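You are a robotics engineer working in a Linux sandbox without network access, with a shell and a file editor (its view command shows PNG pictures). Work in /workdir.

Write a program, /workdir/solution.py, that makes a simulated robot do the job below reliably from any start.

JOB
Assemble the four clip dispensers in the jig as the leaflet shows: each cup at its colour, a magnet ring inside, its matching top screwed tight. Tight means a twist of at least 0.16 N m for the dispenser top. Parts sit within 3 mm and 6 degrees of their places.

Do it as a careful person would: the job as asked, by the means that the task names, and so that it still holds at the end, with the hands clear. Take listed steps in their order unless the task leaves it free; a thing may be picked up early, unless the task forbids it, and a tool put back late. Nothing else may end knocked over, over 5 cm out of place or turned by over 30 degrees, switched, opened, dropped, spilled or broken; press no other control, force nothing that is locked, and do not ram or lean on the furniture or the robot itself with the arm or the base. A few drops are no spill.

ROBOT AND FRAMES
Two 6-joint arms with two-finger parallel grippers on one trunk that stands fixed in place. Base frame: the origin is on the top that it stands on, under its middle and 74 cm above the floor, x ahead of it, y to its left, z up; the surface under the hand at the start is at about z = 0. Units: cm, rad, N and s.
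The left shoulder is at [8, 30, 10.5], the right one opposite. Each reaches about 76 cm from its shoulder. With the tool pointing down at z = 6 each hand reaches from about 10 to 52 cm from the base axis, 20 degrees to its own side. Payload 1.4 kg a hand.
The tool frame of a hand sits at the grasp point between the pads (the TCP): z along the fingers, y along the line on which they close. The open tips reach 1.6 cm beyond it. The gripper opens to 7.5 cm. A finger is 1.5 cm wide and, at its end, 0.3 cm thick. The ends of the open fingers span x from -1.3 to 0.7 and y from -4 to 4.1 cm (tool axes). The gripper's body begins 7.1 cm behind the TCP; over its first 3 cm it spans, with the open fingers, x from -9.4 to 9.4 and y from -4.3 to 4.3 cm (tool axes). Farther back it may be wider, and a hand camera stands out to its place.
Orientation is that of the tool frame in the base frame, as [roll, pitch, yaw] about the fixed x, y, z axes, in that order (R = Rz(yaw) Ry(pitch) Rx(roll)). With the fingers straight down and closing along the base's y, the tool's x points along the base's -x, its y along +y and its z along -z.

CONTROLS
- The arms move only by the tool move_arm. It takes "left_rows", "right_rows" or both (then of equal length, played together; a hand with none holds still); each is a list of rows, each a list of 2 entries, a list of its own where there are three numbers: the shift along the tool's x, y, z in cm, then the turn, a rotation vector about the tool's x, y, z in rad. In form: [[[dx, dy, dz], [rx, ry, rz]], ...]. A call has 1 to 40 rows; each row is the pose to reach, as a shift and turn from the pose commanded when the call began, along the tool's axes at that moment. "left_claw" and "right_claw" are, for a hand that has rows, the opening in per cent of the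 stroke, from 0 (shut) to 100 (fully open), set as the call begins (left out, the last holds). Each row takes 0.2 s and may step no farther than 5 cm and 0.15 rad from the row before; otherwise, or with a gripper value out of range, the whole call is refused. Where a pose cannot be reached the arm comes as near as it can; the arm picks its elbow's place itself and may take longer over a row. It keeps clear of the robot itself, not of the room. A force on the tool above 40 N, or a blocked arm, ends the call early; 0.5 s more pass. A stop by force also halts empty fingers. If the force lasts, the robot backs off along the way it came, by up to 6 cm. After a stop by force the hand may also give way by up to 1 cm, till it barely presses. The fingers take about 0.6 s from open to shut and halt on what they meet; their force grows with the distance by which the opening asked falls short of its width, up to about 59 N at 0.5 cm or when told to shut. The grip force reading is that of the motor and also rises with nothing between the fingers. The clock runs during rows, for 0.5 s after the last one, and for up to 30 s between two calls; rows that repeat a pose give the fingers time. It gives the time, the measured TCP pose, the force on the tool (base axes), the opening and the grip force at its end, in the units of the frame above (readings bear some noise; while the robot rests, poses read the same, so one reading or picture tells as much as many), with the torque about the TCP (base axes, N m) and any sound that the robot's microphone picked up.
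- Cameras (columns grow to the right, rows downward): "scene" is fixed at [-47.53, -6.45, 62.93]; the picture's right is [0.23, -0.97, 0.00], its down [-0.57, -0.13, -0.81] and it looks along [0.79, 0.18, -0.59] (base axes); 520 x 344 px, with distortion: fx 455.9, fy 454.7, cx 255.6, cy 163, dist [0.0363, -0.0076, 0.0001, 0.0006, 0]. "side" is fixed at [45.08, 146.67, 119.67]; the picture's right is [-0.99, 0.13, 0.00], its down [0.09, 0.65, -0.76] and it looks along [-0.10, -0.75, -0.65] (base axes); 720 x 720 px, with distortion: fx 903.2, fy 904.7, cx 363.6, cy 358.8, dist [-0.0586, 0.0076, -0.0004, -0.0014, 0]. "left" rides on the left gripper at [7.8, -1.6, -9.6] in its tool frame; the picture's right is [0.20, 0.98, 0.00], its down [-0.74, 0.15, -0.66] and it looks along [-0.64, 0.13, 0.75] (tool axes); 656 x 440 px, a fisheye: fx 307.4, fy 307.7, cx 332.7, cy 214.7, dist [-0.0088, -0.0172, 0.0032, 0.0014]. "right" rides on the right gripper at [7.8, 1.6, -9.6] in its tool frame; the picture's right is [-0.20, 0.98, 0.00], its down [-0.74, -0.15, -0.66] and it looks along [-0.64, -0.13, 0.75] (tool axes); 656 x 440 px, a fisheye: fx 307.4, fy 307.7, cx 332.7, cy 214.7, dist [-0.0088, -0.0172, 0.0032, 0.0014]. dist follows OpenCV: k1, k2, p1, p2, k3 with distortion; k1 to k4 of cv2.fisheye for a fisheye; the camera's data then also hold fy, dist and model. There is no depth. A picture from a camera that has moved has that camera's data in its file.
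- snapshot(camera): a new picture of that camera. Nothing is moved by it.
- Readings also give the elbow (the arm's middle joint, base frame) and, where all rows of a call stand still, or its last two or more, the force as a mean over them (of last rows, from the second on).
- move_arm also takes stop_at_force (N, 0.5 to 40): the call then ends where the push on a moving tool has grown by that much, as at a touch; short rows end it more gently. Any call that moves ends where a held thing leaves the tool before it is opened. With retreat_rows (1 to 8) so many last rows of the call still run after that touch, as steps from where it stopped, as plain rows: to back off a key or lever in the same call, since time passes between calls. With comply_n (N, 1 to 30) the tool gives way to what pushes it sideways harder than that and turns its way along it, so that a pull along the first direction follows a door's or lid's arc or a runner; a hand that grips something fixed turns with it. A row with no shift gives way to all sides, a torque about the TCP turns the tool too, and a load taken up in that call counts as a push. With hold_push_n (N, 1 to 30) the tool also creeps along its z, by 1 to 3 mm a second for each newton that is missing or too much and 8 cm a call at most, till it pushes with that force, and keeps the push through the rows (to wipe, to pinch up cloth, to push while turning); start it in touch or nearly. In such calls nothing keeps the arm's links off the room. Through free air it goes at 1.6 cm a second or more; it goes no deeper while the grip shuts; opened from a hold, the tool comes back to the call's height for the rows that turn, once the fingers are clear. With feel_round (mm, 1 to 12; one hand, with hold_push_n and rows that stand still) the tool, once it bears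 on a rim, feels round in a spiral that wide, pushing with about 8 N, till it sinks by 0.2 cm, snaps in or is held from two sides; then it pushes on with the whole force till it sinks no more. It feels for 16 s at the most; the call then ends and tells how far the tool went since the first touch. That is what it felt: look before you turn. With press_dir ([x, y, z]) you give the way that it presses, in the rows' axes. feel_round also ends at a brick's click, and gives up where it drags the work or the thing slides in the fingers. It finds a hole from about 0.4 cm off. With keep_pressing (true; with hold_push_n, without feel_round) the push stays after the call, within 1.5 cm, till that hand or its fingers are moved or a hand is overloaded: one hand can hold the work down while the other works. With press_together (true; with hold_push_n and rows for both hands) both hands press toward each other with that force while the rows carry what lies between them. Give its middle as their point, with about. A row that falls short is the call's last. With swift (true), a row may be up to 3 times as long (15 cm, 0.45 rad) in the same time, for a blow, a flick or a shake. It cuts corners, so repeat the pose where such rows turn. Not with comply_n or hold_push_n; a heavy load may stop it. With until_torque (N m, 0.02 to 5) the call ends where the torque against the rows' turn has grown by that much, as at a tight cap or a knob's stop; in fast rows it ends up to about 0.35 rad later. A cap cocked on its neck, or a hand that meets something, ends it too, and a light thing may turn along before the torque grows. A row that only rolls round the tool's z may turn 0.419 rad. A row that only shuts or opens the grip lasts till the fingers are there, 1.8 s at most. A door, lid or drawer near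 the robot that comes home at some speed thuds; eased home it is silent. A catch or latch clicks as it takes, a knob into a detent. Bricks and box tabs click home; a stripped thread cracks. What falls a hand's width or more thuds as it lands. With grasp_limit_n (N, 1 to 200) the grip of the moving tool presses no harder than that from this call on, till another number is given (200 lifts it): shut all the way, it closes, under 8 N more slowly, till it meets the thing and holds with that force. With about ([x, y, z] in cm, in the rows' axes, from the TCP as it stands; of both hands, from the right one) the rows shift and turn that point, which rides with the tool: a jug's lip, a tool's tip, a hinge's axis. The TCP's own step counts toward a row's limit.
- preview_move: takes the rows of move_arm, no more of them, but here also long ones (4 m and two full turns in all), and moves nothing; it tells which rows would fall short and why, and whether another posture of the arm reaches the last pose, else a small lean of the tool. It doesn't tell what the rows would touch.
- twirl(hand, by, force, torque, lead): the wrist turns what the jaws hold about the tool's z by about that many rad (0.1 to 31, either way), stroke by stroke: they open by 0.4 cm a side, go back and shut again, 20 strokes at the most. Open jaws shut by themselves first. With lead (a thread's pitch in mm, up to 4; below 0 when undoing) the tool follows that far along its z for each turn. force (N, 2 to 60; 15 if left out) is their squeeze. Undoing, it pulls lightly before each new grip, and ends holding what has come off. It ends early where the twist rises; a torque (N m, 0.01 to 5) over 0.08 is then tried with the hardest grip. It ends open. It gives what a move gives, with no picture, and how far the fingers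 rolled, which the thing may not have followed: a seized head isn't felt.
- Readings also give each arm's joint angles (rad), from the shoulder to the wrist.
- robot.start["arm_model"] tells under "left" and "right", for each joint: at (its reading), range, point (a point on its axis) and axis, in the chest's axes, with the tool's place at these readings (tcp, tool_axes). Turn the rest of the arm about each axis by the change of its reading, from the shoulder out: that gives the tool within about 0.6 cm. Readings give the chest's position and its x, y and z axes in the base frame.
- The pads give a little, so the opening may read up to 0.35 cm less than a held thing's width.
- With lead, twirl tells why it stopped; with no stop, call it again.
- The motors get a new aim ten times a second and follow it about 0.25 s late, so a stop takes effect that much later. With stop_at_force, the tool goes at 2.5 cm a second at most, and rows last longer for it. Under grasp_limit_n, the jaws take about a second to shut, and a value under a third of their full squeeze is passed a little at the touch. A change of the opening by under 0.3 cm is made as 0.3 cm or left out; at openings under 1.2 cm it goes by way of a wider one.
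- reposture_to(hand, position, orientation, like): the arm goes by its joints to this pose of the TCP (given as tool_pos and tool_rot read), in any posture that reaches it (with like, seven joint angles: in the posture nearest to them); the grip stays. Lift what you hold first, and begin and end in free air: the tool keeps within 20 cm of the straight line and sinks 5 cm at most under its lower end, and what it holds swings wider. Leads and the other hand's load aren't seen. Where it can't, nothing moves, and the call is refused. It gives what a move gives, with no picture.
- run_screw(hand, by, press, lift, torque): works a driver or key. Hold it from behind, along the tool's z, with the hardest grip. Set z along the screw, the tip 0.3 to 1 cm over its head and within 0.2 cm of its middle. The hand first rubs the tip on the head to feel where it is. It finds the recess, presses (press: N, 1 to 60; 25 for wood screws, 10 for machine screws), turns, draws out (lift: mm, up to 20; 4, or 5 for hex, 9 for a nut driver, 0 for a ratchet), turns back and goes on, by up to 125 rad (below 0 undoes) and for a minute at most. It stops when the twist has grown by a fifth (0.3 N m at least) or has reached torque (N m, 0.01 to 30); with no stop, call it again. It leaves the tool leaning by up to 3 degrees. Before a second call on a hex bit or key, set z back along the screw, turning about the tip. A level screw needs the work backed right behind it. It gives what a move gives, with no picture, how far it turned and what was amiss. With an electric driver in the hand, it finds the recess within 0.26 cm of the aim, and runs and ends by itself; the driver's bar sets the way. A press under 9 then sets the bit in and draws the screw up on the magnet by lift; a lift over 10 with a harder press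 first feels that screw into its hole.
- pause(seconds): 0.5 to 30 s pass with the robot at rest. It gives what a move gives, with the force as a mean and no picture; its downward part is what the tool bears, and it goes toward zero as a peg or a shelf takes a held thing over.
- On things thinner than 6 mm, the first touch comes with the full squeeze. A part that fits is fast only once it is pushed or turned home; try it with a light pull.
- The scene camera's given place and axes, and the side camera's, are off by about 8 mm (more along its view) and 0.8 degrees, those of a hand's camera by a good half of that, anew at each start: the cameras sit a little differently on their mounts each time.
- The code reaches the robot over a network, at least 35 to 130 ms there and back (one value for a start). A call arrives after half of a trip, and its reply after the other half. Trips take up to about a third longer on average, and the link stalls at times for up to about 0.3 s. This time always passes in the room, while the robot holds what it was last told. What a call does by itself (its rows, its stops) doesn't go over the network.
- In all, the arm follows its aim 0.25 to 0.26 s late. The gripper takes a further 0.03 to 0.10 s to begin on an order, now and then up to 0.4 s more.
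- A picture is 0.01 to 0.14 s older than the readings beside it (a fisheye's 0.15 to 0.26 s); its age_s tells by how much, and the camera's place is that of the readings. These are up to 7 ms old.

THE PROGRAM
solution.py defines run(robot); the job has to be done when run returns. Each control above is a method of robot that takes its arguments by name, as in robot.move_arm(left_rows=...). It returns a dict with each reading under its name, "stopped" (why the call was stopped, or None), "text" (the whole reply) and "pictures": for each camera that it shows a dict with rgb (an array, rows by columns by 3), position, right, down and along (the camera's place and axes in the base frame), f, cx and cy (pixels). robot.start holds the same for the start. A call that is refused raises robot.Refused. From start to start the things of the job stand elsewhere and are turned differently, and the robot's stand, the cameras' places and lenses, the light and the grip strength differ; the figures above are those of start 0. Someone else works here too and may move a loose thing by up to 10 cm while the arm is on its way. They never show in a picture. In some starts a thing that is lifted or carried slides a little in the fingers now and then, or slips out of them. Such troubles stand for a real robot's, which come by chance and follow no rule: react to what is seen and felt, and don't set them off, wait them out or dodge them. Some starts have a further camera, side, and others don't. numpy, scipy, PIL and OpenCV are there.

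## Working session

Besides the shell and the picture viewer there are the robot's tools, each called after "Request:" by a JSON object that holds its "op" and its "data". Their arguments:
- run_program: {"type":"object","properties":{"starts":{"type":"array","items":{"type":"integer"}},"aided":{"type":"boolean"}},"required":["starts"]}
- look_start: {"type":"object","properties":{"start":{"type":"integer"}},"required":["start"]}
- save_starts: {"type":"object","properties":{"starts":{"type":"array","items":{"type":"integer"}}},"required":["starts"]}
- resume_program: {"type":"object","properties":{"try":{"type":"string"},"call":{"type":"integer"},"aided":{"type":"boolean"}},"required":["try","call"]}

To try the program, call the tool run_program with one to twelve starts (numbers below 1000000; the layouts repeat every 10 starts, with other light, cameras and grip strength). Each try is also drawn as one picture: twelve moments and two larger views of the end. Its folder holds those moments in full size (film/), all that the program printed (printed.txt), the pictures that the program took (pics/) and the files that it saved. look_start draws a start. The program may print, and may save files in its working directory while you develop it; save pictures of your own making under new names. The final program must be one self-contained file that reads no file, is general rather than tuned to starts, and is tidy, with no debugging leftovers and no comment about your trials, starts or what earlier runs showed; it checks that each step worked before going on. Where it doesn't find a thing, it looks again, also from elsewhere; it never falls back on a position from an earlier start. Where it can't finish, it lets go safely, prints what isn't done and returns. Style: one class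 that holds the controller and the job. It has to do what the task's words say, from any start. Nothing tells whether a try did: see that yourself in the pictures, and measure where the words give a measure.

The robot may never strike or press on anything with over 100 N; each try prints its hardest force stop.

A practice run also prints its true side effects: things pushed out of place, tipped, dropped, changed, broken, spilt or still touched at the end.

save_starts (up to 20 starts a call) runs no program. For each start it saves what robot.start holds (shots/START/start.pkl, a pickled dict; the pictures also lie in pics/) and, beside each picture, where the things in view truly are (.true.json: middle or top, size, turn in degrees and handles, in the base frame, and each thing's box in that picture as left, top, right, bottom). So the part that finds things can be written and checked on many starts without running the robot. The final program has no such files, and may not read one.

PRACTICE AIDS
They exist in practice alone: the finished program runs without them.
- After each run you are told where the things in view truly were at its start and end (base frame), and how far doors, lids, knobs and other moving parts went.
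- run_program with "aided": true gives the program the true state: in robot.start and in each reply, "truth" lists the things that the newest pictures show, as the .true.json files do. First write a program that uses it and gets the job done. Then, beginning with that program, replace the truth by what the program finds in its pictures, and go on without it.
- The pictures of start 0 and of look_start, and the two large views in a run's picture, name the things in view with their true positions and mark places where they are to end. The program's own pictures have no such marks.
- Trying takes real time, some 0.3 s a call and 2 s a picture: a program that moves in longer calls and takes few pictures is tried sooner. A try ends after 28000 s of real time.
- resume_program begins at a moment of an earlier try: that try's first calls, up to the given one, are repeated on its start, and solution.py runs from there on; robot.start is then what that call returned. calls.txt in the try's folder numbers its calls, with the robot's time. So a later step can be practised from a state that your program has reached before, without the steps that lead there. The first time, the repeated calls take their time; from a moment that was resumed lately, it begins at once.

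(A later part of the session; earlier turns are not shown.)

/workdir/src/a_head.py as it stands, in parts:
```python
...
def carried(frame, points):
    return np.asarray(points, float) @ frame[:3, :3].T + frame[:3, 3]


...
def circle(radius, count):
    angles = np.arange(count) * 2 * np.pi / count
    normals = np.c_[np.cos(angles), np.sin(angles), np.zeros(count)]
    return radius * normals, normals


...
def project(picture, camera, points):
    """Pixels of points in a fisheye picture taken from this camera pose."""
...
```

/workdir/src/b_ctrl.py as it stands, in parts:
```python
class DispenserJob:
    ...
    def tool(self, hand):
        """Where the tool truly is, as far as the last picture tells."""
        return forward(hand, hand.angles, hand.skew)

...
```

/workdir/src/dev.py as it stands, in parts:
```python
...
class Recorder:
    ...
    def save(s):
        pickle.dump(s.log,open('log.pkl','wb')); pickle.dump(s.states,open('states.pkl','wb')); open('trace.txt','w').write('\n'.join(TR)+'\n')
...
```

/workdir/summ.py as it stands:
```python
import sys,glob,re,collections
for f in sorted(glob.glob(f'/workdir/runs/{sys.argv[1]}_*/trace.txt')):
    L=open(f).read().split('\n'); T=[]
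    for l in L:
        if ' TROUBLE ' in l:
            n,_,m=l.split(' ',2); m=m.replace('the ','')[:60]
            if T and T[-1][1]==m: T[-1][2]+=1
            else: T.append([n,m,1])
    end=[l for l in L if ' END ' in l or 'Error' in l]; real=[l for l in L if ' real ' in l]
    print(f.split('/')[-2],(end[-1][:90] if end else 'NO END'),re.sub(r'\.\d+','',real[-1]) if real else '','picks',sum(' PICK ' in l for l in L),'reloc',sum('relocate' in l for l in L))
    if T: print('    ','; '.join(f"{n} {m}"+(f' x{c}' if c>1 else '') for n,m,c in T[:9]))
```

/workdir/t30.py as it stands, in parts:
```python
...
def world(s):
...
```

```bash
cd /workdir
python3 - <<'E'
from t30 import *
ims=[]
for s in (3,6):
    j=world(s); st=j.robot.start; p=st['pictures']['right']; im=p['rgb'].copy(); cam=j.tool(j.right)@j.right.mount
    for x in (21,):
        for a,b in (((x,0,0),(x,15.25,26.4)),((x,15.25,26.4),(x,19.5,0)),((x,19.5,0),(-x,19.5,0))):
            for q in project(p,cam,carried(j.board,np.linspace(a,b,60))): cv2.circle(im,tuple(q.astype(int)),1,(255,0,255),-1)
    ims.append(im)
save('v/a.png',np.hstack(ims))
E
```

```text
(no output)
```

View /workdir/v/a.png

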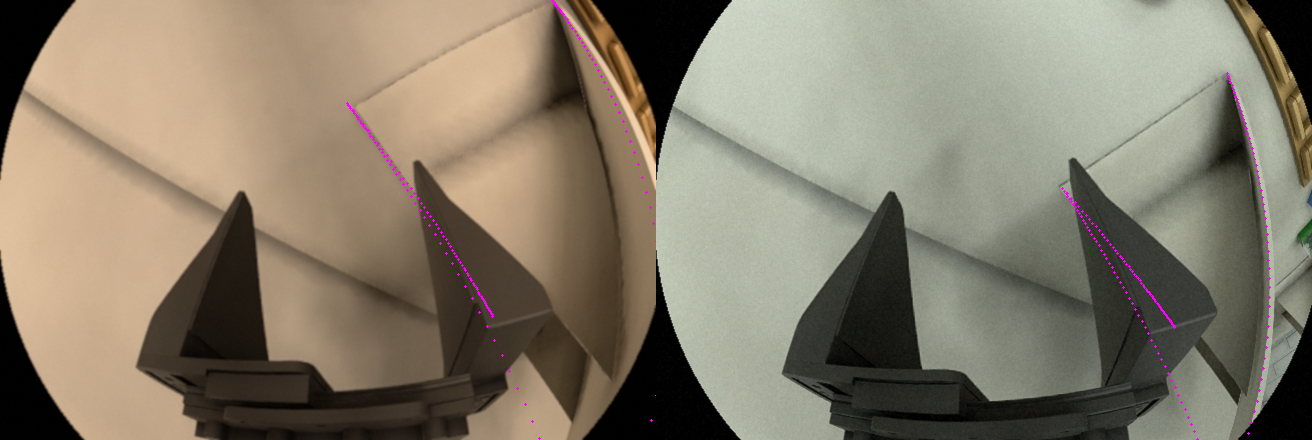

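```bash
cd /workdir && wc -l src/* && cat mk && cat ed.py
```

```text
  627 src/a_head.py
  534 src/b_ctrl.py
  504 src/c_job.py
   50 src/dev.py
   29 src/exp1.py
   17 src/exp2.py
   11 src/exp3.py
   13 src/exp4.py
   24 src/exp5.py
   33 src/exp6.py
   22 src/exp7.py
   20 src/exp8.py
    8 src/full.py
   12 src/quick.py
 1904 total
#!/bin/bash
cd /workdir/src; cat a_head.py b_ctrl.py c_job.py dev.py $1.py > ../solution.py; python3 -m py_compile ../solution.py
def edit(f,*pairs):
    p='/workdir/src/'+f; s=open(p).read()
    for a,b in zip(pairs[::2],pairs[1::2]):
        if isinstance(a,tuple):
            i=s.index(a[0]); k=s.index(a[1],i) if a[1] else len(s); s=s[:i]+b+s[k:]
        else:
            assert s.count(a)==1,(s.count(a),a); s=s.replace(a,b)
    open(p,'w').write(s)
```

```bash
cd /workdir && cat src/a_head.py
```

```text
"""Assemble four clip dispensers in a jig: cups, then magnet rings, then screw tops.

The arms are soft and their readings are a few degrees off, so every grasp and every
insertion is steered by the hand's camera: outlines of the jig and of the parts are fitted
to each picture, which gives the true pose of the hand, of the target and of what is held.
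Lengths are in cm, angles in rad, poses are 4 x 4 matrices in the base frame.
"""
from contextlib import suppress
from itertools import product
from types import SimpleNamespace as Record

import cv2
import numpy as np
from numpy.linalg import inv, norm
from scipy.ndimage import map_coordinates
from scipy.optimize import least_squares
from scipy.spatial.transform import Rotation

UP = np.array([0.0, 0.0, 1.0])
COLOURS = ("red", "blue", "green", "yellow")

# The jig: x runs along the pockets, y toward the colour labels.
POCKETS = (13.5, 4.5, -4.5, -13.5)
PLATE_TOP, POCKET_FLOOR, POCKET_RIM = 0.8, 0.9, 2.0
LABEL_Y = 4.2

# The parts, each with its origin in the middle of its underside.
PARTS = [*product(["cup"], COLOURS), ("ring", "black"), *product(["top"], COLOURS)]
HEIGHT = {"cup": 5.8, "ring": 0.95, "top": 1.9}
SHOULDER_HEIGHT, MOUTH = 4.5, 5.8
RING_SEAT, TOP_LOOSE, TOP_TIGHT = 5.4, 5.3, 4.8
RADIUS = {"cup": 2.27, "ring": 1.6, "top": 2.32}

# The leaflet's board, and its rows of four coloured drawings as (first spot, step).
BOARD_HALF, BOARD_LENGTH, BOARD_LEAN = 21.0, 30.5, np.radians(30)
BOARD_ROWS = (((9.25, 7.0), (2.82, 0.0)), ((-3.8, 9.0), (2.58, -0.56)),
              ((-3.85, 21.65), (2.6, -0.56)), ((-7.75, 13.3), (-2.85, 0.0)),
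              ((-17.3, 8.95), (2.62, -0.55)))

# The hand. A finger's corners are (x, thickness, z) in the tool frame.
STROKE = 7.5
FINGERTIP = (0.68, 0.125, 1.5)
FINGER = np.array([(0.65, 0, 1.55), (-0.6, 0, 1.55), (0.65, 0.25, 1.55), (-0.6, 0.25, 1.55),
                   (0.85, 0, 0), (-1.6, 0, 0), (0.85, 0.35, 0), (-1.6, 0.35, 0),
                   (0.85, 0, -1.8), (-2.6, 0, -1.8), (0.85, 0.65, -1.8), (-2.6, 0.65, -1.8),
                   (0.85, 0, -3.6), (-3.7, 0, -3.6), (0.85, 1.5, -3.6), (-3.7, 1.5, -3.6),
                   (0.85, 0, -5.5), (-5.0, 0, -5.5), (0.85, 2.35, -5.5), (-5.0, 2.35, -5.5),
                   (0.85, 0, -7.2), (-7.5, 0, -7.2), (0.85, 2.35, -7.2), (-7.5, 2.35, -7.2)])
BODY = np.array([(x, y, -8.8, 1.9) for x in (-7.6, -4.4, -1.2) for y in (-2.8, 0, 2.8)]
                + [(-4.4, 0, z, 3.5) for z in (-12, -16, -20, -24)] + [(3, 0, -11.5, 1.8)])

# The arm's six joints among its readings, and how far friction makes each trail its aim.
JOINTS = [0, 1, 3, 4, 5, 6]
SHOULDER, WRIST = 1, [3, 4, 5]
LAG = np.radians([[0.33, 0.3, 0.75, 0.65, 0.65, 0.6], [0.4, 0.3, 0.75, 0.6, 0.7, 0.65]])
LAG_PER_REACH = np.radians([[0, 0.032, 0.015, 0, 0, 0], [0, 0.02, 0, 0, 0, 0]])

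# A grasp puts the point of the pads at (x, z) of the tool against this height of the part.
PAD_POINT = {"cup": (-0.3, 0.0), "ring": (-0.05, 1.3), "top": (-0.15, 1.0)}
GRIP_HEIGHT = {"cup": 3.7, "ring": 0.65, "top": 1.05}
DEPTH_PLAY = {"cup": 1.2, "ring": 0.3, "top": 0.6}
GRIP_FORCE = {"cup": 30, "ring": 40, "top": 40}

# Parts are assembled with the fingers swung forward a little, which eases the reach.
WORK_TILT = 0.12
# A part that cannot be taken so is first taken some other way and relayed to a better place.
RELAY_TILTS = WORK_TILT + 0.13 * np.arange(-3, 8)
RELAY_COST = 2.5

# Screwing: the wrist's roll each way, the push as a depth of command, and torques in N m.
ROLL_RANGE, PRESS = 1.78, 1.0
SEAT_TORQUE, TIGHT_TORQUE = 0.15, 0.42
LEAST_TURN, BRISK_TURN, MOST_TURN = np.radians([340, 425, 800])

# The job is given up after so many actions that complete no step.
PATIENCE = 24

# Places to look from and to rest at, as (position, yaw, tilt).
LOOKOUTS = {"left": (((31, 19, 17), -0.5, 0.12), ((40, 26, 14), -0.6, 0.12), ((21, 7, 15), -1.1, 0.1),
                     ((42, 33, 16), 0.1, 0.3), ((20, 22, 16), -0.6, 0.1), ((28, 34, 16), 0.2, 0.1),
                     ((54, 32, 14), 0, 0.5), ((14, 12, 14), -1.4, 0), ((44, 42, 14), 0.5, 0.4),
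                     ((50, 22, 14), -0.1, 0.4), ((24, 38, 14), 0.9, 0)),
            "right": (((24, -24, 15), 0.2, 0), ((15, -12, 16), 1.2, 0), ((20, -2, 16), 0.4, 0.1),
                      ((22, -10, 15), 0.5, 0.1), ((20, 4, 16), 0.2, 0.1))}
RESTS = {"left": ((28, 36, 16), 0.2, 0.1), "right": ((25, -36, 15), -0.2, 0)}

# Doubts: standard deviations of a pose's shift and turn, and of an edge's place in pixels.
EDGE_BIAS = 1.0
FIXED = np.full(6, 1e-5)
LOST = np.array([1.5, 1.5, 1.5, 0.04, 0.04, 0.04])
IN_POCKET = np.array([0.1, 0.1, 0.01, 1e-4, 1e-4, 1e-4])
ON_CUP = np.array([0.15, 0.15, 0.2, 1e-4, 1e-4, 1e-4])
DRIFT = np.array([0.25, 0.25, 0.25, 0.01, 0.01, 0.01])
IN_HAND = np.array([0.4, 0.1, 0.4, 0.02, 0.15, 0.02])
LYING = {"cup": np.array([1, 1, 0.02, 1e-3, 1e-3, 0.5]),
         "ring": np.array([1, 1, 0.02, 1e-3, 1e-3, 1e-4]),
         "top": np.array([1, 1, 0.02, 1e-3, 1e-3, 1e-4])}


class Trouble(Exception):
    """A step did not work out."""


def altered(record, **changes):
    return Record(**{**vars(record), **changes})


# ---------------------------------------------------------------------------- geometry

def pose(position=(0, 0, 0), turn=(0, 0, 0)):
    """The pose with this position and this rotation vector."""
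    result = np.eye(4)
    result[:3, :3] = cv2.Rodrigues(np.asarray(turn, float))[0]
    result[:3, 3] = position
    return result


def frame_of(axes, position):
    left, _, right = np.linalg.svd(np.transpose(axes))
    result = pose(position)
    result[:3, :3] = left @ right
    return result


def upright(x, y, z, yaw=0.0):
    return pose((x, y, z), (0, 0, yaw))


def tool_pose(position, yaw, tilt=0.0):
    """Fingers down, camera behind them when facing yaw, fingers swung forward by tilt."""
    return upright(*position, yaw) @ pose(turn=(0, np.pi - tilt, 0))


def turn_of(rotation):
    """The rotation vector of a matrix that turns by less than half a turn."""
    axis = 0.5 * np.array([rotation[2, 1] - rotation[1, 2], rotation[0, 2] - rotation[2, 0],
                           rotation[1, 0] - rotation[0, 1]])
    size = norm(axis)
    return axis * np.arctan2(size, 0.5 * (np.trace(rotation[:3, :3]) - 1)) / max(size, 1e-12)


def difference(goal, start):
    """Shift and turn from start to goal, along the base's axes."""
    return np.r_[goal[:3, 3] - start[:3, 3], turn_of(goal[:3, :3] @ start[:3, :3].T)]


def nudged(start, step):
    """The pose shifted by step[:3] and turned about its origin by step[3:], in base axes."""
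    result = pose(turn=step[3:]) @ start
    result[:3, 3] = start[:3, 3] + step[:3]
    return result


def raised(start, height):
    return pose((0, 0, height)) @ start


def carried(frame, points):
    return np.asarray(points, float) @ frame[:3, :3].T + frame[:3, 3]


def yaw_of(frame):
    """The heading of a thing or of a tool, from its y axis."""
    return np.arctan2(-frame[0, 1], frame[1, 1])


def lean_of(frame):
    return np.arccos(np.clip(frame[2, 2], -1, 1))


def apart(one, other):
    return norm(one[:2, 3] - other[:2, 3])


def wrapped(angle, period=2 * np.pi):
    return (angle + period / 2) % period - period / 2


def backed(tool, distance):
    return tool @ pose((0, 0, -distance))


def rows_to(goals, start):
    """Poses as the rows of a call that begins at start."""
    steps = [inv(start) @ goal for goal in goals]
    return [[step[:3, 3].tolist(), Rotation.from_matrix(step[:3, :3]).as_rotvec().tolist()] for step in steps]


def eased(length, pace):
    """Shares of a way, a row each, that begin and end slowly and never step beyond pace."""
    count = int(1.3 * length / pace) + 4
    return (1 - np.cos(np.pi * np.arange(1, count + 1) / count)) / 2


def box_distance(points, low, high):
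    beyond = np.maximum(np.subtract(low, points), np.subtract(points, high))
    return norm(np.maximum(beyond, 0), axis=1) + np.minimum(beyond.max(axis=1), 0)


def post_distance(points, radius, height):
    flat = np.c_[norm(points[:, :2], axis=1), points[:, 2]]
    return box_distance(flat, (-radius, -height), (radius, height))


def part_distance(part, points):
    points = carried(inv(part.pose), points)
    radius, height = RADIUS[part.kind], HEIGHT[part.kind]
    if part.kind == "cup":
        return np.minimum(box_distance(points, (-radius, -radius, 0), (radius, radius, SHOULDER_HEIGHT)),
                          post_distance(points, 1.9, height))
    return post_distance(points, radius, height)


def jig_distance(jig, points):
    points = carried(inv(jig), points)
    walls = [box_distance(points, (x - 3.15, -3.15, -1), (x + 3.15, 3.15, POCKET_RIM)) for x in POCKETS]
    return np.min(walls + [box_distance(points, (-19.5, -3.8, -1), (19.5, 5.2, PLATE_TOP))], axis=0)


def board_distance(board, points):
    """The leaflet with its rear support, as a wedge."""
    x, y, z = carried(inv(board), points).T
    face = np.max([z * np.sin(BOARD_LEAN) - y * np.cos(BOARD_LEAN), -y, y - 19.5 + 0.13 * z,
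                   z - BOARD_LENGTH * np.cos(BOARD_LEAN)], axis=0)
    return box_distance(np.c_[x, face], (-BOARD_HALF, -99), (BOARD_HALF, 0))


def trunk_distance(points):
    """The camera pole on its foot, and the two arms' pedestals."""
    pole = points + np.outer(np.maximum(points[:, 2] - 10, 0), (0.3, 0, 0))
    pedestal = np.c_[points[:, 0] - 6, abs(points[:, 1]) - 30, points[:, 2]]
    return np.min([post_distance(points, 5, 5), post_distance(points, 3.5, 10),
                   post_distance(pole, 2.2, 99), post_distance(pedestal, 5.7, 14),
                   box_distance(pedestal, (-3.5, -10, -1), (3.5, 10, 1))], axis=0)


# ---------------------------------------------------------------------------- outlines

def circle(radius, count):
    angles = np.arange(count) * 2 * np.pi / count
    normals = np.c_[np.cos(angles), np.sin(angles), np.zeros(count)]
    return radius * normals, normals


def segment(start, end, count):
    """Points on a straight edge that has the solid on its left."""
    points = np.c_[np.linspace(start, end, count), np.zeros(count)]
    normal = np.cross(points[-1] - points[0], UP)
    return points, np.tile(normal / norm(normal), (count, 1))


def rectangle(x0, x1, y0, y1, along, across, corner=0.25):
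    sides = (segment((x0 + corner, y0), (x1 - corner, y0), along),
             segment((x1, y0 + corner), (x1, y1 - corner), across),
             segment((x1 - corner, y1), (x0 + corner, y1), along),
             segment((x0, y1 - corner), (x0, y0 + corner), across))
    return tuple(np.vstack(part) for part in zip(*sides))


def rounded_square(half, radius):
    normals = carried(upright(0, 0, 0, np.pi / 16), circle(1, 16)[1])
    return np.sign(normals) * (half - radius) + radius * normals, normals


def samples(points, sides, faces, tint, sure=True, depth=0.0):
    """Points on edges, each between two faces with these normals; depth is a hole's, over its width."""
    count = len(points)
    return Record(points=points, sides=sides, faces=np.broadcast_to(faces, points.shape),
                  tint=np.full(count, tint, object), sure=np.full(count, sure), depth=np.full(count, depth))


def prism(shape, low, high, tint, faint_top=False):
    """Both rims of an upright prism. A faint upper rim helps the fit, but is not missed."""
    points, normals = shape
    return joined([samples(points + low * UP, normals, -UP, tint),
                   samples(points + high * UP, normals, UP, tint, not faint_top)])


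def flanks(shape, heights, tint):
    """The upright edges between the facets of a convex prism."""
    points, normals = shape
    before, after = (normals + np.roll(normals, shift, axis=0) for shift in (1, -1))
    return joined([samples(points + height * UP, before, after, tint) for height in heights])


def hole(radius, count, low, high, tint):
    points, normals = circle(radius, count)
    return joined([samples(points + height * UP, -normals, face, tint, depth=(high - low) / (2 * radius))
                   for height, face in ((low, -UP), (high, UP))])


def joined(prisms):
    return Record(**{key: np.concatenate([getattr(part, key) for part in prisms]) for key in vars(prisms[0])})


def portion(outline, chosen):
    return Record(**{key: values[chosen] for key, values in vars(outline).items()})


def band_outline(tint):
    return joined([prism(circle(1.87, 36), 5.25, 5.75, tint), flanks(circle(1.87, 36), [5.5], tint)])


def neck_outline(tint):
    return joined([band_outline(tint), hole(1.62, 24, 5.38, 5.7, tint)])


def eye_outline(count):
    """The hole through a ring, whose shape shows how the ring leans."""
    return hole(0.97, count, 0.0, 0.9, "black")


def part_outline(kind, tint):
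    if kind == "cup":
        foot = rectangle(-2.25, 2.25, -2.25, 2.25, 16, 16, 0.35)
        return joined([prism(foot, 0.06, 1.25, tint, faint_top=True), neck_outline(tint),
                       flanks(rounded_square(2.265, 0.15), np.linspace(0.25, 1.05, 5), tint)])
    if kind == "ring":
        return joined([prism(circle(1.6, 36), 0.06, 0.85, tint), eye_outline(18),
                       flanks(circle(1.6, 36), [0.3, 0.6], tint)])
    return joined([prism(circle(2.29, 44), 0.0, 1.8, tint), hole(0.98, 18, 1.66, 1.77, tint),
                   flanks(circle(2.29, 44), [0.4, 0.9, 1.4], tint)])


def new_part(kind, tint, frame):
    return Record(kind=kind, tint=tint, pose=frame, outline=part_outline(kind, tint),
                  doubt=LYING[kind], seen=True, trust=1.0)


def open_for(part):
    return 2 * RADIUS[part.kind] + 1.8


def jig_outline(order):
    prisms = []
    for x, colour in zip(POCKETS, order):
        prisms += [prism(rectangle(x - 2.2, x + 2.2, LABEL_Y - 0.7, LABEL_Y + 0.7, 12, 4), 0.87, 0.87, colour),
                   prism(segment((x - 2.8, -3.13), (x + 2.8, -3.13), 10), 1.95, 1.95, "wood")]
    edges = [segment((19.2, 5.16), (-19.2, 5.16), 60), segment((19.49, -3.4), (19.49, 4.9), 16),
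             segment((-19.49, 4.9), (-19.49, -3.4), 16)]
    edges += [segment((x - 0.6, -3.78), (x + 0.6, -3.78), 4) for x in (-18.4, -9, 0, 9, 18.4)]
    return joined(prisms + [prism(edge, 0.0, PLATE_TOP, "wood") for edge in edges])


# ---------------------------------------------------------------------------- pictures

def project(picture, camera, points):
    """Pixels of points in a fisheye picture taken from this camera pose."""
    local = (np.asarray(points, float) - camera[:3, 3]) @ camera[:3, :3]
    off_axis = np.hypot(local[..., 0], local[..., 1]) + 1e-9
    angle = np.minimum(np.arctan2(off_axis, local[..., 2]), 1.4)
    scale = angle * np.polyval(np.r_[picture["dist"][::-1], 1], angle ** 2) / off_axis
    return np.stack([picture["cx"] + picture["f"] * scale * local[..., 0],
                     picture["cy"] + picture["fy"] * scale * local[..., 1]], axis=-1)


def sight_lines(picture, camera, pixels):
    flat = (np.asarray(pixels, float) - (picture["cx"], picture["cy"])) / (picture["f"], picture["fy"])
< truncated lines 359-363 >
...le)], axis=-1) @ camera[:3, :3].T


def on_level(picture, camera, pixels, height):
    lines = sight_lines(picture, camera, pixels)
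    return camera[:3, 3] + lines * (height - camera[2, 3]) / np.minimum(lines[..., 2:], -1e-3)


def sampled(image, pixels, order=0, outside=0):
    return map_coordinates(image, [pixels[..., 1], pixels[..., 0]], order=order, cval=outside)


def tints_of(rgb):
    """For each tint a mask, and an image whose slope marks that tint's edges."""
    image = rgb.astype(np.float32)
    brightest = image.max(axis=2)
    plain = (brightest > 0.6 * np.percentile(brightest, 85)) & (image.min(axis=2) > 0.67 * brightest)
    image *= 150 / np.median(image[plain], axis=0)
    red, green, blue = image.transpose(2, 0, 1)
    smooth = cv2.GaussianBlur(image, (0, 0), 0.7) / 255
    hue, saturation, value = cv2.cvtColor(smooth, cv2.COLOR_RGB2HSV).transpose(2, 0, 1)
    vivid = saturation * value > 0.045
    masks = {"red": ((hue < 22) | (hue > 345)) & (saturation > 0.5) & vivid,
             "yellow": (hue > 44) & (hue < 70) & (saturation > 0.45) & vivid,
             "green": (hue > 85) & (hue < 165) & (saturation > 0.35) & vivid,
             "blue": (hue > 195) & (hue < 245) & (saturation > 0.33) & vivid,
             "wood": (hue > 22) & (hue < 46) & (saturation > 0.22) & (value > 0.1),
             "black": (value < 0.29) & (saturation * value < 0.06)}
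    slopes = {"red": red - green, "yellow": green - blue, "green": green - red,
              "blue": blue - red, "wood": red - blue, "black": -image.mean(axis=2)}
    return {tint: mask.astype(np.uint8) for tint, mask in masks.items()}, slopes


def finger_points(width):
    return [np.c_[FINGER[:, 0], side * (width / 2 + FINGER[:, 1]), FINGER[:, 2]] for side in (-1, 1)]


def covered(mask, picture, camera, solids):
    """The mask with these convex solids painted into it."""
    painted = np.zeros_like(mask)
    for solid in solids:
        corners = project(picture, camera, solid).round().astype(np.int32)
        cv2.fillConvexPoly(painted, cv2.convexHull(corners), 1)
    return mask | cv2.dilate(painted, np.ones((5, 5), np.uint8))


def hidden_mask(picture, mount, width):
    """Where the hand's own fingers and body, or the edge of the lens, hide the view."""
    rows, columns = picture["rgb"].shape[:2]
    mask = np.ones((rows, columns), np.uint8)
    cv2.circle(mask, (round(picture["cx"]), round(picture["cy"])), columns // 2 - 8, 0, -1)
    mask[:3] = mask[-3:] = 1
    solids = [finger[k:k + 8] for finger in finger_points(width) for k in range(0, len(FINGER) - 4, 4)]
    solids += [[(x, y + dy, z) for x in (0.8, -7) for dy in (0, 2) for z in (-6.1, -10)]
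               for y in range(-6, 6, 2)]
    return covered(mask, picture, mount, solids)


def find_edges(view, camera, frame, outline, reach):
    """Search across an outline's silhouette, up to reach pixels, for the picture's edges."""
    toward = (inv(frame) @ camera)[:3, 3] - outline.points
    to_side, to_face = ((toward * normals).sum(axis=1) for normals in (outline.sides, outline.faces))
    open_to_view = abs(to_side * to_face) >= outline.depth * (toward[:, :2] ** 2).sum(axis=1)
    points, sides, faces, tint, sure, _ = vars(portion(outline, (to_side * to_face < 0) & open_to_view)).values()
    pixels, ahead, beyond = (project(view.picture, camera, carried(frame, points + 0.01 * step))
                             for step in (0, np.cross(faces, sides), sides + faces))
    along = (ahead - pixels) / (norm(ahead - pixels, axis=1, keepdims=True) + 1e-12)
    across = along[:, ::-1] * (1, -1)
    across *= np.sign(((beyond - pixels) * across).sum(axis=1, keepdims=True))
    seen = sampled(view.hidden, pixels, outside=1) == 0
    points, pixels, along, across, tint = (part[seen] for part in (points, pixels, along, across, tint))
    steps = np.arange(-reach - 1.5, reach + 1.6, 0.5)
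    offsets, found = np.zeros(len(points)), np.zeros(len(points), bool)
    for name in set(tint):
        chosen = tint == name
        line = pixels[chosen, None] + across[chosen, None] * steps[:, None]
        strip = line + np.array([-1, 0, 1])[:, None, None, None] * along[chosen, None]
        tinted, light = (sampled(view.slopes[key], strip, 1).mean(axis=0) for key in (name, "black"))
        drop = tinted[:, :-4] - tinted[:, 4:] + 0.5 * abs(light[:, :-4] - light[:, 4:])
        before, here, after = drop[:, :-2], drop[:, 1:-1], drop[:, 2:]
        inner = sampled(view.masks[name], line)
        usable = ((here >= before) & (here > after) & (here > 11)
                  & (inner[:, :-6] | inner[:, 1:-5] > 0)
                  & (sampled(view.hidden, line[:, 3:-3], outside=1) == 0))
        merit = usable * here * (1 - 0.5 * (steps[3:-3] / (reach + 0.5)) ** 2)
        best = np.arange(len(line)), merit.argmax(axis=1)
        bend = np.minimum(before[best] - 2 * here[best] + after[best], -1e-6)
        offsets[chosen] = steps[3:-3][best[1]] + np.clip(0.25 * (before[best] - after[best]) / bend, -0.5, 0.5)
        found[chosen] = usable[best]
    return Record(points=points[found], pixels=(pixels + across * offsets[:, None])[found],
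                  across=across[found], sure=sure[seen][found], visible=sure[seen].sum(),
                  share=sure[seen].sum() / max(1, sure.sum()))


def fit_outlines(view, bodies, camera_doubt, reaches, expected=None):
    """Move the view's camera and the bodies, each within its doubt, till the outlines fit.

    A doubt holds six standard deviations (shift and turn, base axes); the camera's are about
    the TCP, and about the expected tool pose if one is given. Blur may bloat or shrink each
    outline as a whole, which is left out of the fit. Sets each body's pose, its numbers of
    visible and of fitting edge samples, and their shares; returns the tool's pose.
    """
    poses = [view.tool] + [body.pose for body in bodies]
    priors = poses if expected is None else [expected] + poses[1:]
    stiffness = np.concatenate([camera_doubt] + [body.doubt for body in bodies]) ** -2.0
    for reach in reaches:
        edges = [find_edges(view, poses[0] @ view.mount, frame, body.outline, reach)
                 for body, frame in zip(bodies, poses[1:])]
        for tolerance in (reach / 2, reach / 3, reach / 5):
            hessian = np.diag(stiffness)
            gradient = stiffness * np.concatenate([difference(*pair) for pair in zip(poses, priors)])
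            for index, (body, edge) in enumerate(zip(bodies, edges), 1):
                points = carried(poses[index], edge.points)
                probes = points + np.vstack([np.zeros(3), 1e-3 * np.eye(3)])[:, None]
                gaps = ((project(view.picture, poses[0] @ view.mount, probes) - edge.pixels)
                        * edge.across).sum(axis=-1)
                slope = (gaps[1:] - gaps[0]).T / 1e-3
                jacobian = np.hstack([-slope, -np.cross(points - poses[0][:3, 3], slope),
                                      slope, np.cross(points - poses[index][:3, 3], slope)])
                weights = 1 / (tolerance ** 2 + gaps[0] ** 2)
                unknowns = np.r_[0:6, 6 * index:6 * index + 6]
                bloat = weights @ jacobian / (weights.sum() + EDGE_BIAS ** -2)
                weighted = weights[:, None] * (jacobian - bloat)
                hessian[np.ix_(unknowns, unknowns)] += weighted.T @ jacobian
                gradient[unknowns] += weighted.T @ gaps[0]
                body.hits = int((edge.sure & (abs(gaps[0]) < np.maximum(0.06 * norm(slope, axis=1), 1))).sum())
                body.match, body.share, body.visible = body.hits / max(edge.visible, 1), edge.share, edge.visible
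            steps = -np.linalg.solve(hessian, gradient).reshape(-1, 6)
            poses = [nudged(*pair) for pair in zip(poses, steps)]
    for body, frame in zip(bodies, poses[1:]):
        body.pose = frame
    return poses[0]


def find_fingertips(pictures):
    """The pixels of both open fingertips, which stay dark while the background changes."""
    image = np.max([picture["rgb"][..., 0] for picture in pictures], axis=0).astype(np.float32)
    dark = (image < 0.45 * np.percentile(image, 80)).astype(np.uint8)
    labels = cv2.connectedComponents(cv2.morphologyEx(dark, cv2.MORPH_OPEN, np.ones((3, 3))))[1]
    middle = image.shape[1] // 2
    rows, columns = np.nonzero(labels == np.bincount(labels[-30:, middle - 60:middle + 60].ravel())[1:].argmax() + 1)
    tips = []
    for side in (-1, 1):
        finger = abs(columns - middle - side * 90) < 70
        row = rows[finger].min()
        column = round(columns[finger & (rows < row + 3)].mean())
        patch = image[row - 8:row + 9, column - 8:column + 9]
        limit = (np.median(patch[:5]) + np.percentile(patch[-5:], 15)) / 2
        fine = (cv2.resize(patch, None, fx=8, fy=8, interpolation=cv2.INTER_CUBIC) < limit).astype(np.uint8)
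        parts = cv2.connectedComponents(fine)[1]
        v, u = np.nonzero(parts == np.bincount(parts[-8:].ravel())[1:].argmax() + 1)
        tips.append((column - 8.5 + (u[v < v.min() + 24].mean() + 0.5) / 8, row - 8.5 + (v.min() + 0.5) / 8))
    return np.array(tips)


def find_labels(view):
    """The jig's four labels in the picture, as (colour, pixel), in the order of its pockets."""
    camera = view.tool @ view.mount
    labels = []
    for colour in COLOURS:
        count, parts, stats, centres = cv2.connectedComponentsWithStats(view.masks[colour] & (1 - view.hidden))
        options = []
        for index in np.nonzero(stats[1:, cv2.CC_STAT_AREA] > 80)[0] + 1:
            blob = (parts == index).astype(np.uint8)
            border = cv2.dilate(blob, np.ones((7, 7))) > cv2.dilate(blob, np.ones((5, 5)))
            flat = on_level(view.picture, camera, np.argwhere(blob)[:, ::-1], PLATE_TOP)
            short, long = sorted(cv2.minAreaRect(flat[:, :2].astype(np.float32))[1])
            if view.masks["wood"][border].mean() > 0.6 and 0.8 < short < 2.5 and 3 < long < 6.5:
                options.append((abs(long - 4.4) + abs(short - 1.4), colour, centres[index]))
        if not options:
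            return None
        labels.append(min(options, key=lambda option: option[0])[1:])
    places = on_level(view.picture, camera, [pixel for _, pixel in labels], PLATE_TOP)
    axis = np.linalg.svd(places - places.mean(axis=0))[2][0]
    beside = [project(view.picture, camera, places + side * 4 * np.cross(UP, axis)) for side in (-1, 1)]
    wood = [sampled(view.masks["wood"], pixels).sum() for pixels in beside]
    along = places @ axis * (1 if wood[0] > wood[1] else -1)
    if wood[0] == wood[1] or abs(np.diff(np.sort(along)) - 9).max() > 2.5:
        return None
    return [labels[index] for index in np.argsort(-along)]


def candidates(view, kind, tint, centre, span):
    """Places within span of centre where a level cut through the picture looks like the part."""
    cell = 0.15
    axis = np.arange(-span - 3, span + 3, cell)
    x, y = np.meshgrid(centre[0] + axis, centre[1] + axis)
    distance = np.hypot(*np.mgrid[-21:22, -21:22]) * cell
    cuts = {"cup": ((5.5, 1.62, 1.9, 0.8), (5.5, 2.3, 2.7, -0.35), (5.5, 0, 1.2, -0.15), (1.1, 1.3, 2.2, 0.45)),
            "ring": ((0.8, 1.1, 1.5, 1.1), (0.8, 2.0, 2.4, -0.8), (0.5, 0, 0.6, -0.3)),
            "top": ((1.75, 1.2, 2.1, 1.1), (1.75, 2.7, 3.1, -0.6), (1.75, 0, 0.7, -0.4))}[kind]
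    camera = view.tool @ view.mount
    score = np.zeros(x.shape, np.float32)
    for height, inner, outer, weight in cuts:
        pixels = project(view.picture, camera, np.dstack([x, y, np.full_like(x, height)]))
        seen = sampled(1 - view.hidden, pixels).astype(np.float32)
        band = ((distance >= inner) & (distance <= outer)).astype(np.float32)
        band /= band.sum()
        score += (weight * cv2.filter2D(seen * sampled(view.masks[tint], pixels), -1, band)
                  / np.maximum(cv2.filter2D(seen, -1, band), 0.6))
    peaks = (score == cv2.dilate(score, np.ones((15, 15)))) & (score > 0.45)
    ranked = np.argsort(-score[peaks])[:8]
    return np.c_[x[peaks], y[peaks]][ranked]


def find_board(views, jig):
    """The leaflet's pose from its coloured drawings: origin mid-bottom, y toward its back."""
    spots = np.array([[np.add(first, np.multiply(step, k)) for first, step in BOARD_ROWS] for k in range(4)])
    spots = np.dstack([spots[..., 0], spots[..., 1] * np.sin(BOARD_LEAN), spots[..., 1] * np.cos(BOARD_LEAN)])
    nearness = [[np.exp(-cv2.distanceTransform(1 - (view.masks[colour] & (1 - view.hidden)), cv2.DIST_L2, 3) / 6)
                 for colour in COLOURS] for view in views]
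    best, score = carried(jig, (0, -13, 0)) * (1, 1, 0) + (0, 0, yaw_of(jig) + np.pi), 0.0
    for span, swing, count in ((20, 0.6, 20), (2, 0.08, 5)):
        shifts = np.mgrid[-count:count + 1, -count:count + 1, :1].reshape(3, -1).T * span / count
        trials = []
        for yaw in best[2] + np.linspace(-swing, swing, count + 1):
            points = carried(upright(best[0], best[1], 0, yaw), spots) + shifts[:, None, None]
            total = 0
            for view, maps in zip(views, nearness):
                pixels = project(view.picture, view.tool @ view.mount, points)
                total = total + sum(sampled(maps[k], pixels[:, k]).sum(axis=1) for k in range(4))
            trials.append((total.max(), *(best[:2] + shifts[total.argmax(), :2]), yaw))
        score, *best = max(trials)
        best = np.array(best)
    return upright(best[0], best[1], 0, best[2]), score


# ---------------------------------------------------------------------------- kinematics

def chain(arm, angles, skew):
    """The tool's pose at these joint angles, and the frames of the links that carry the joints.

    skew displaces the last joint with the hand; it stands for all errors of the readings.
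    """
    frame, links = np.eye(4), []
    for axis, point, angle in zip(arm.axes, arm.points, angles - arm.reference):
        links.append(frame @ skew if len(links) == 5 else frame)
        joint = pose(turn=axis * angle)
        joint[:3, 3] = point - joint[:3, :3] @ point
        frame = links[-1] @ joint
    return frame @ arm.tool, np.array(links)


def forward(arm, angles, skew=np.eye(4)):
    return chain(arm, angles, skew)[0]


def jacobian_of(arm, angles, skew):
    tool, links = chain(arm, angles, skew)
    axes = np.einsum("jik,jk->ji", links[:, :3, :3], arm.axes)
    points = np.einsum("jik,jk->ji", links[:, :3, :3], arm.points) + links[:, :3, 3]
    return tool, np.vstack([np.cross(axes, tool[:3, 3] - points).T, axes.T])


def inverse(arm, goal, seed, skew=np.eye(4)):
    """Joint angles near the seed that put the tool at the goal, or None."""
    angles = np.array(seed, float)
    for _ in range(30):
        tool, jacobian = jacobian_of(arm, angles, skew)
        error = difference(goal, tool)
        if abs(error).max() < 1e-5:
            return angles
        step = np.linalg.lstsq(jacobian, error, rcond=None)[0]
        angles += step / max(1, abs(step).max() / 0.4)
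    return None
```

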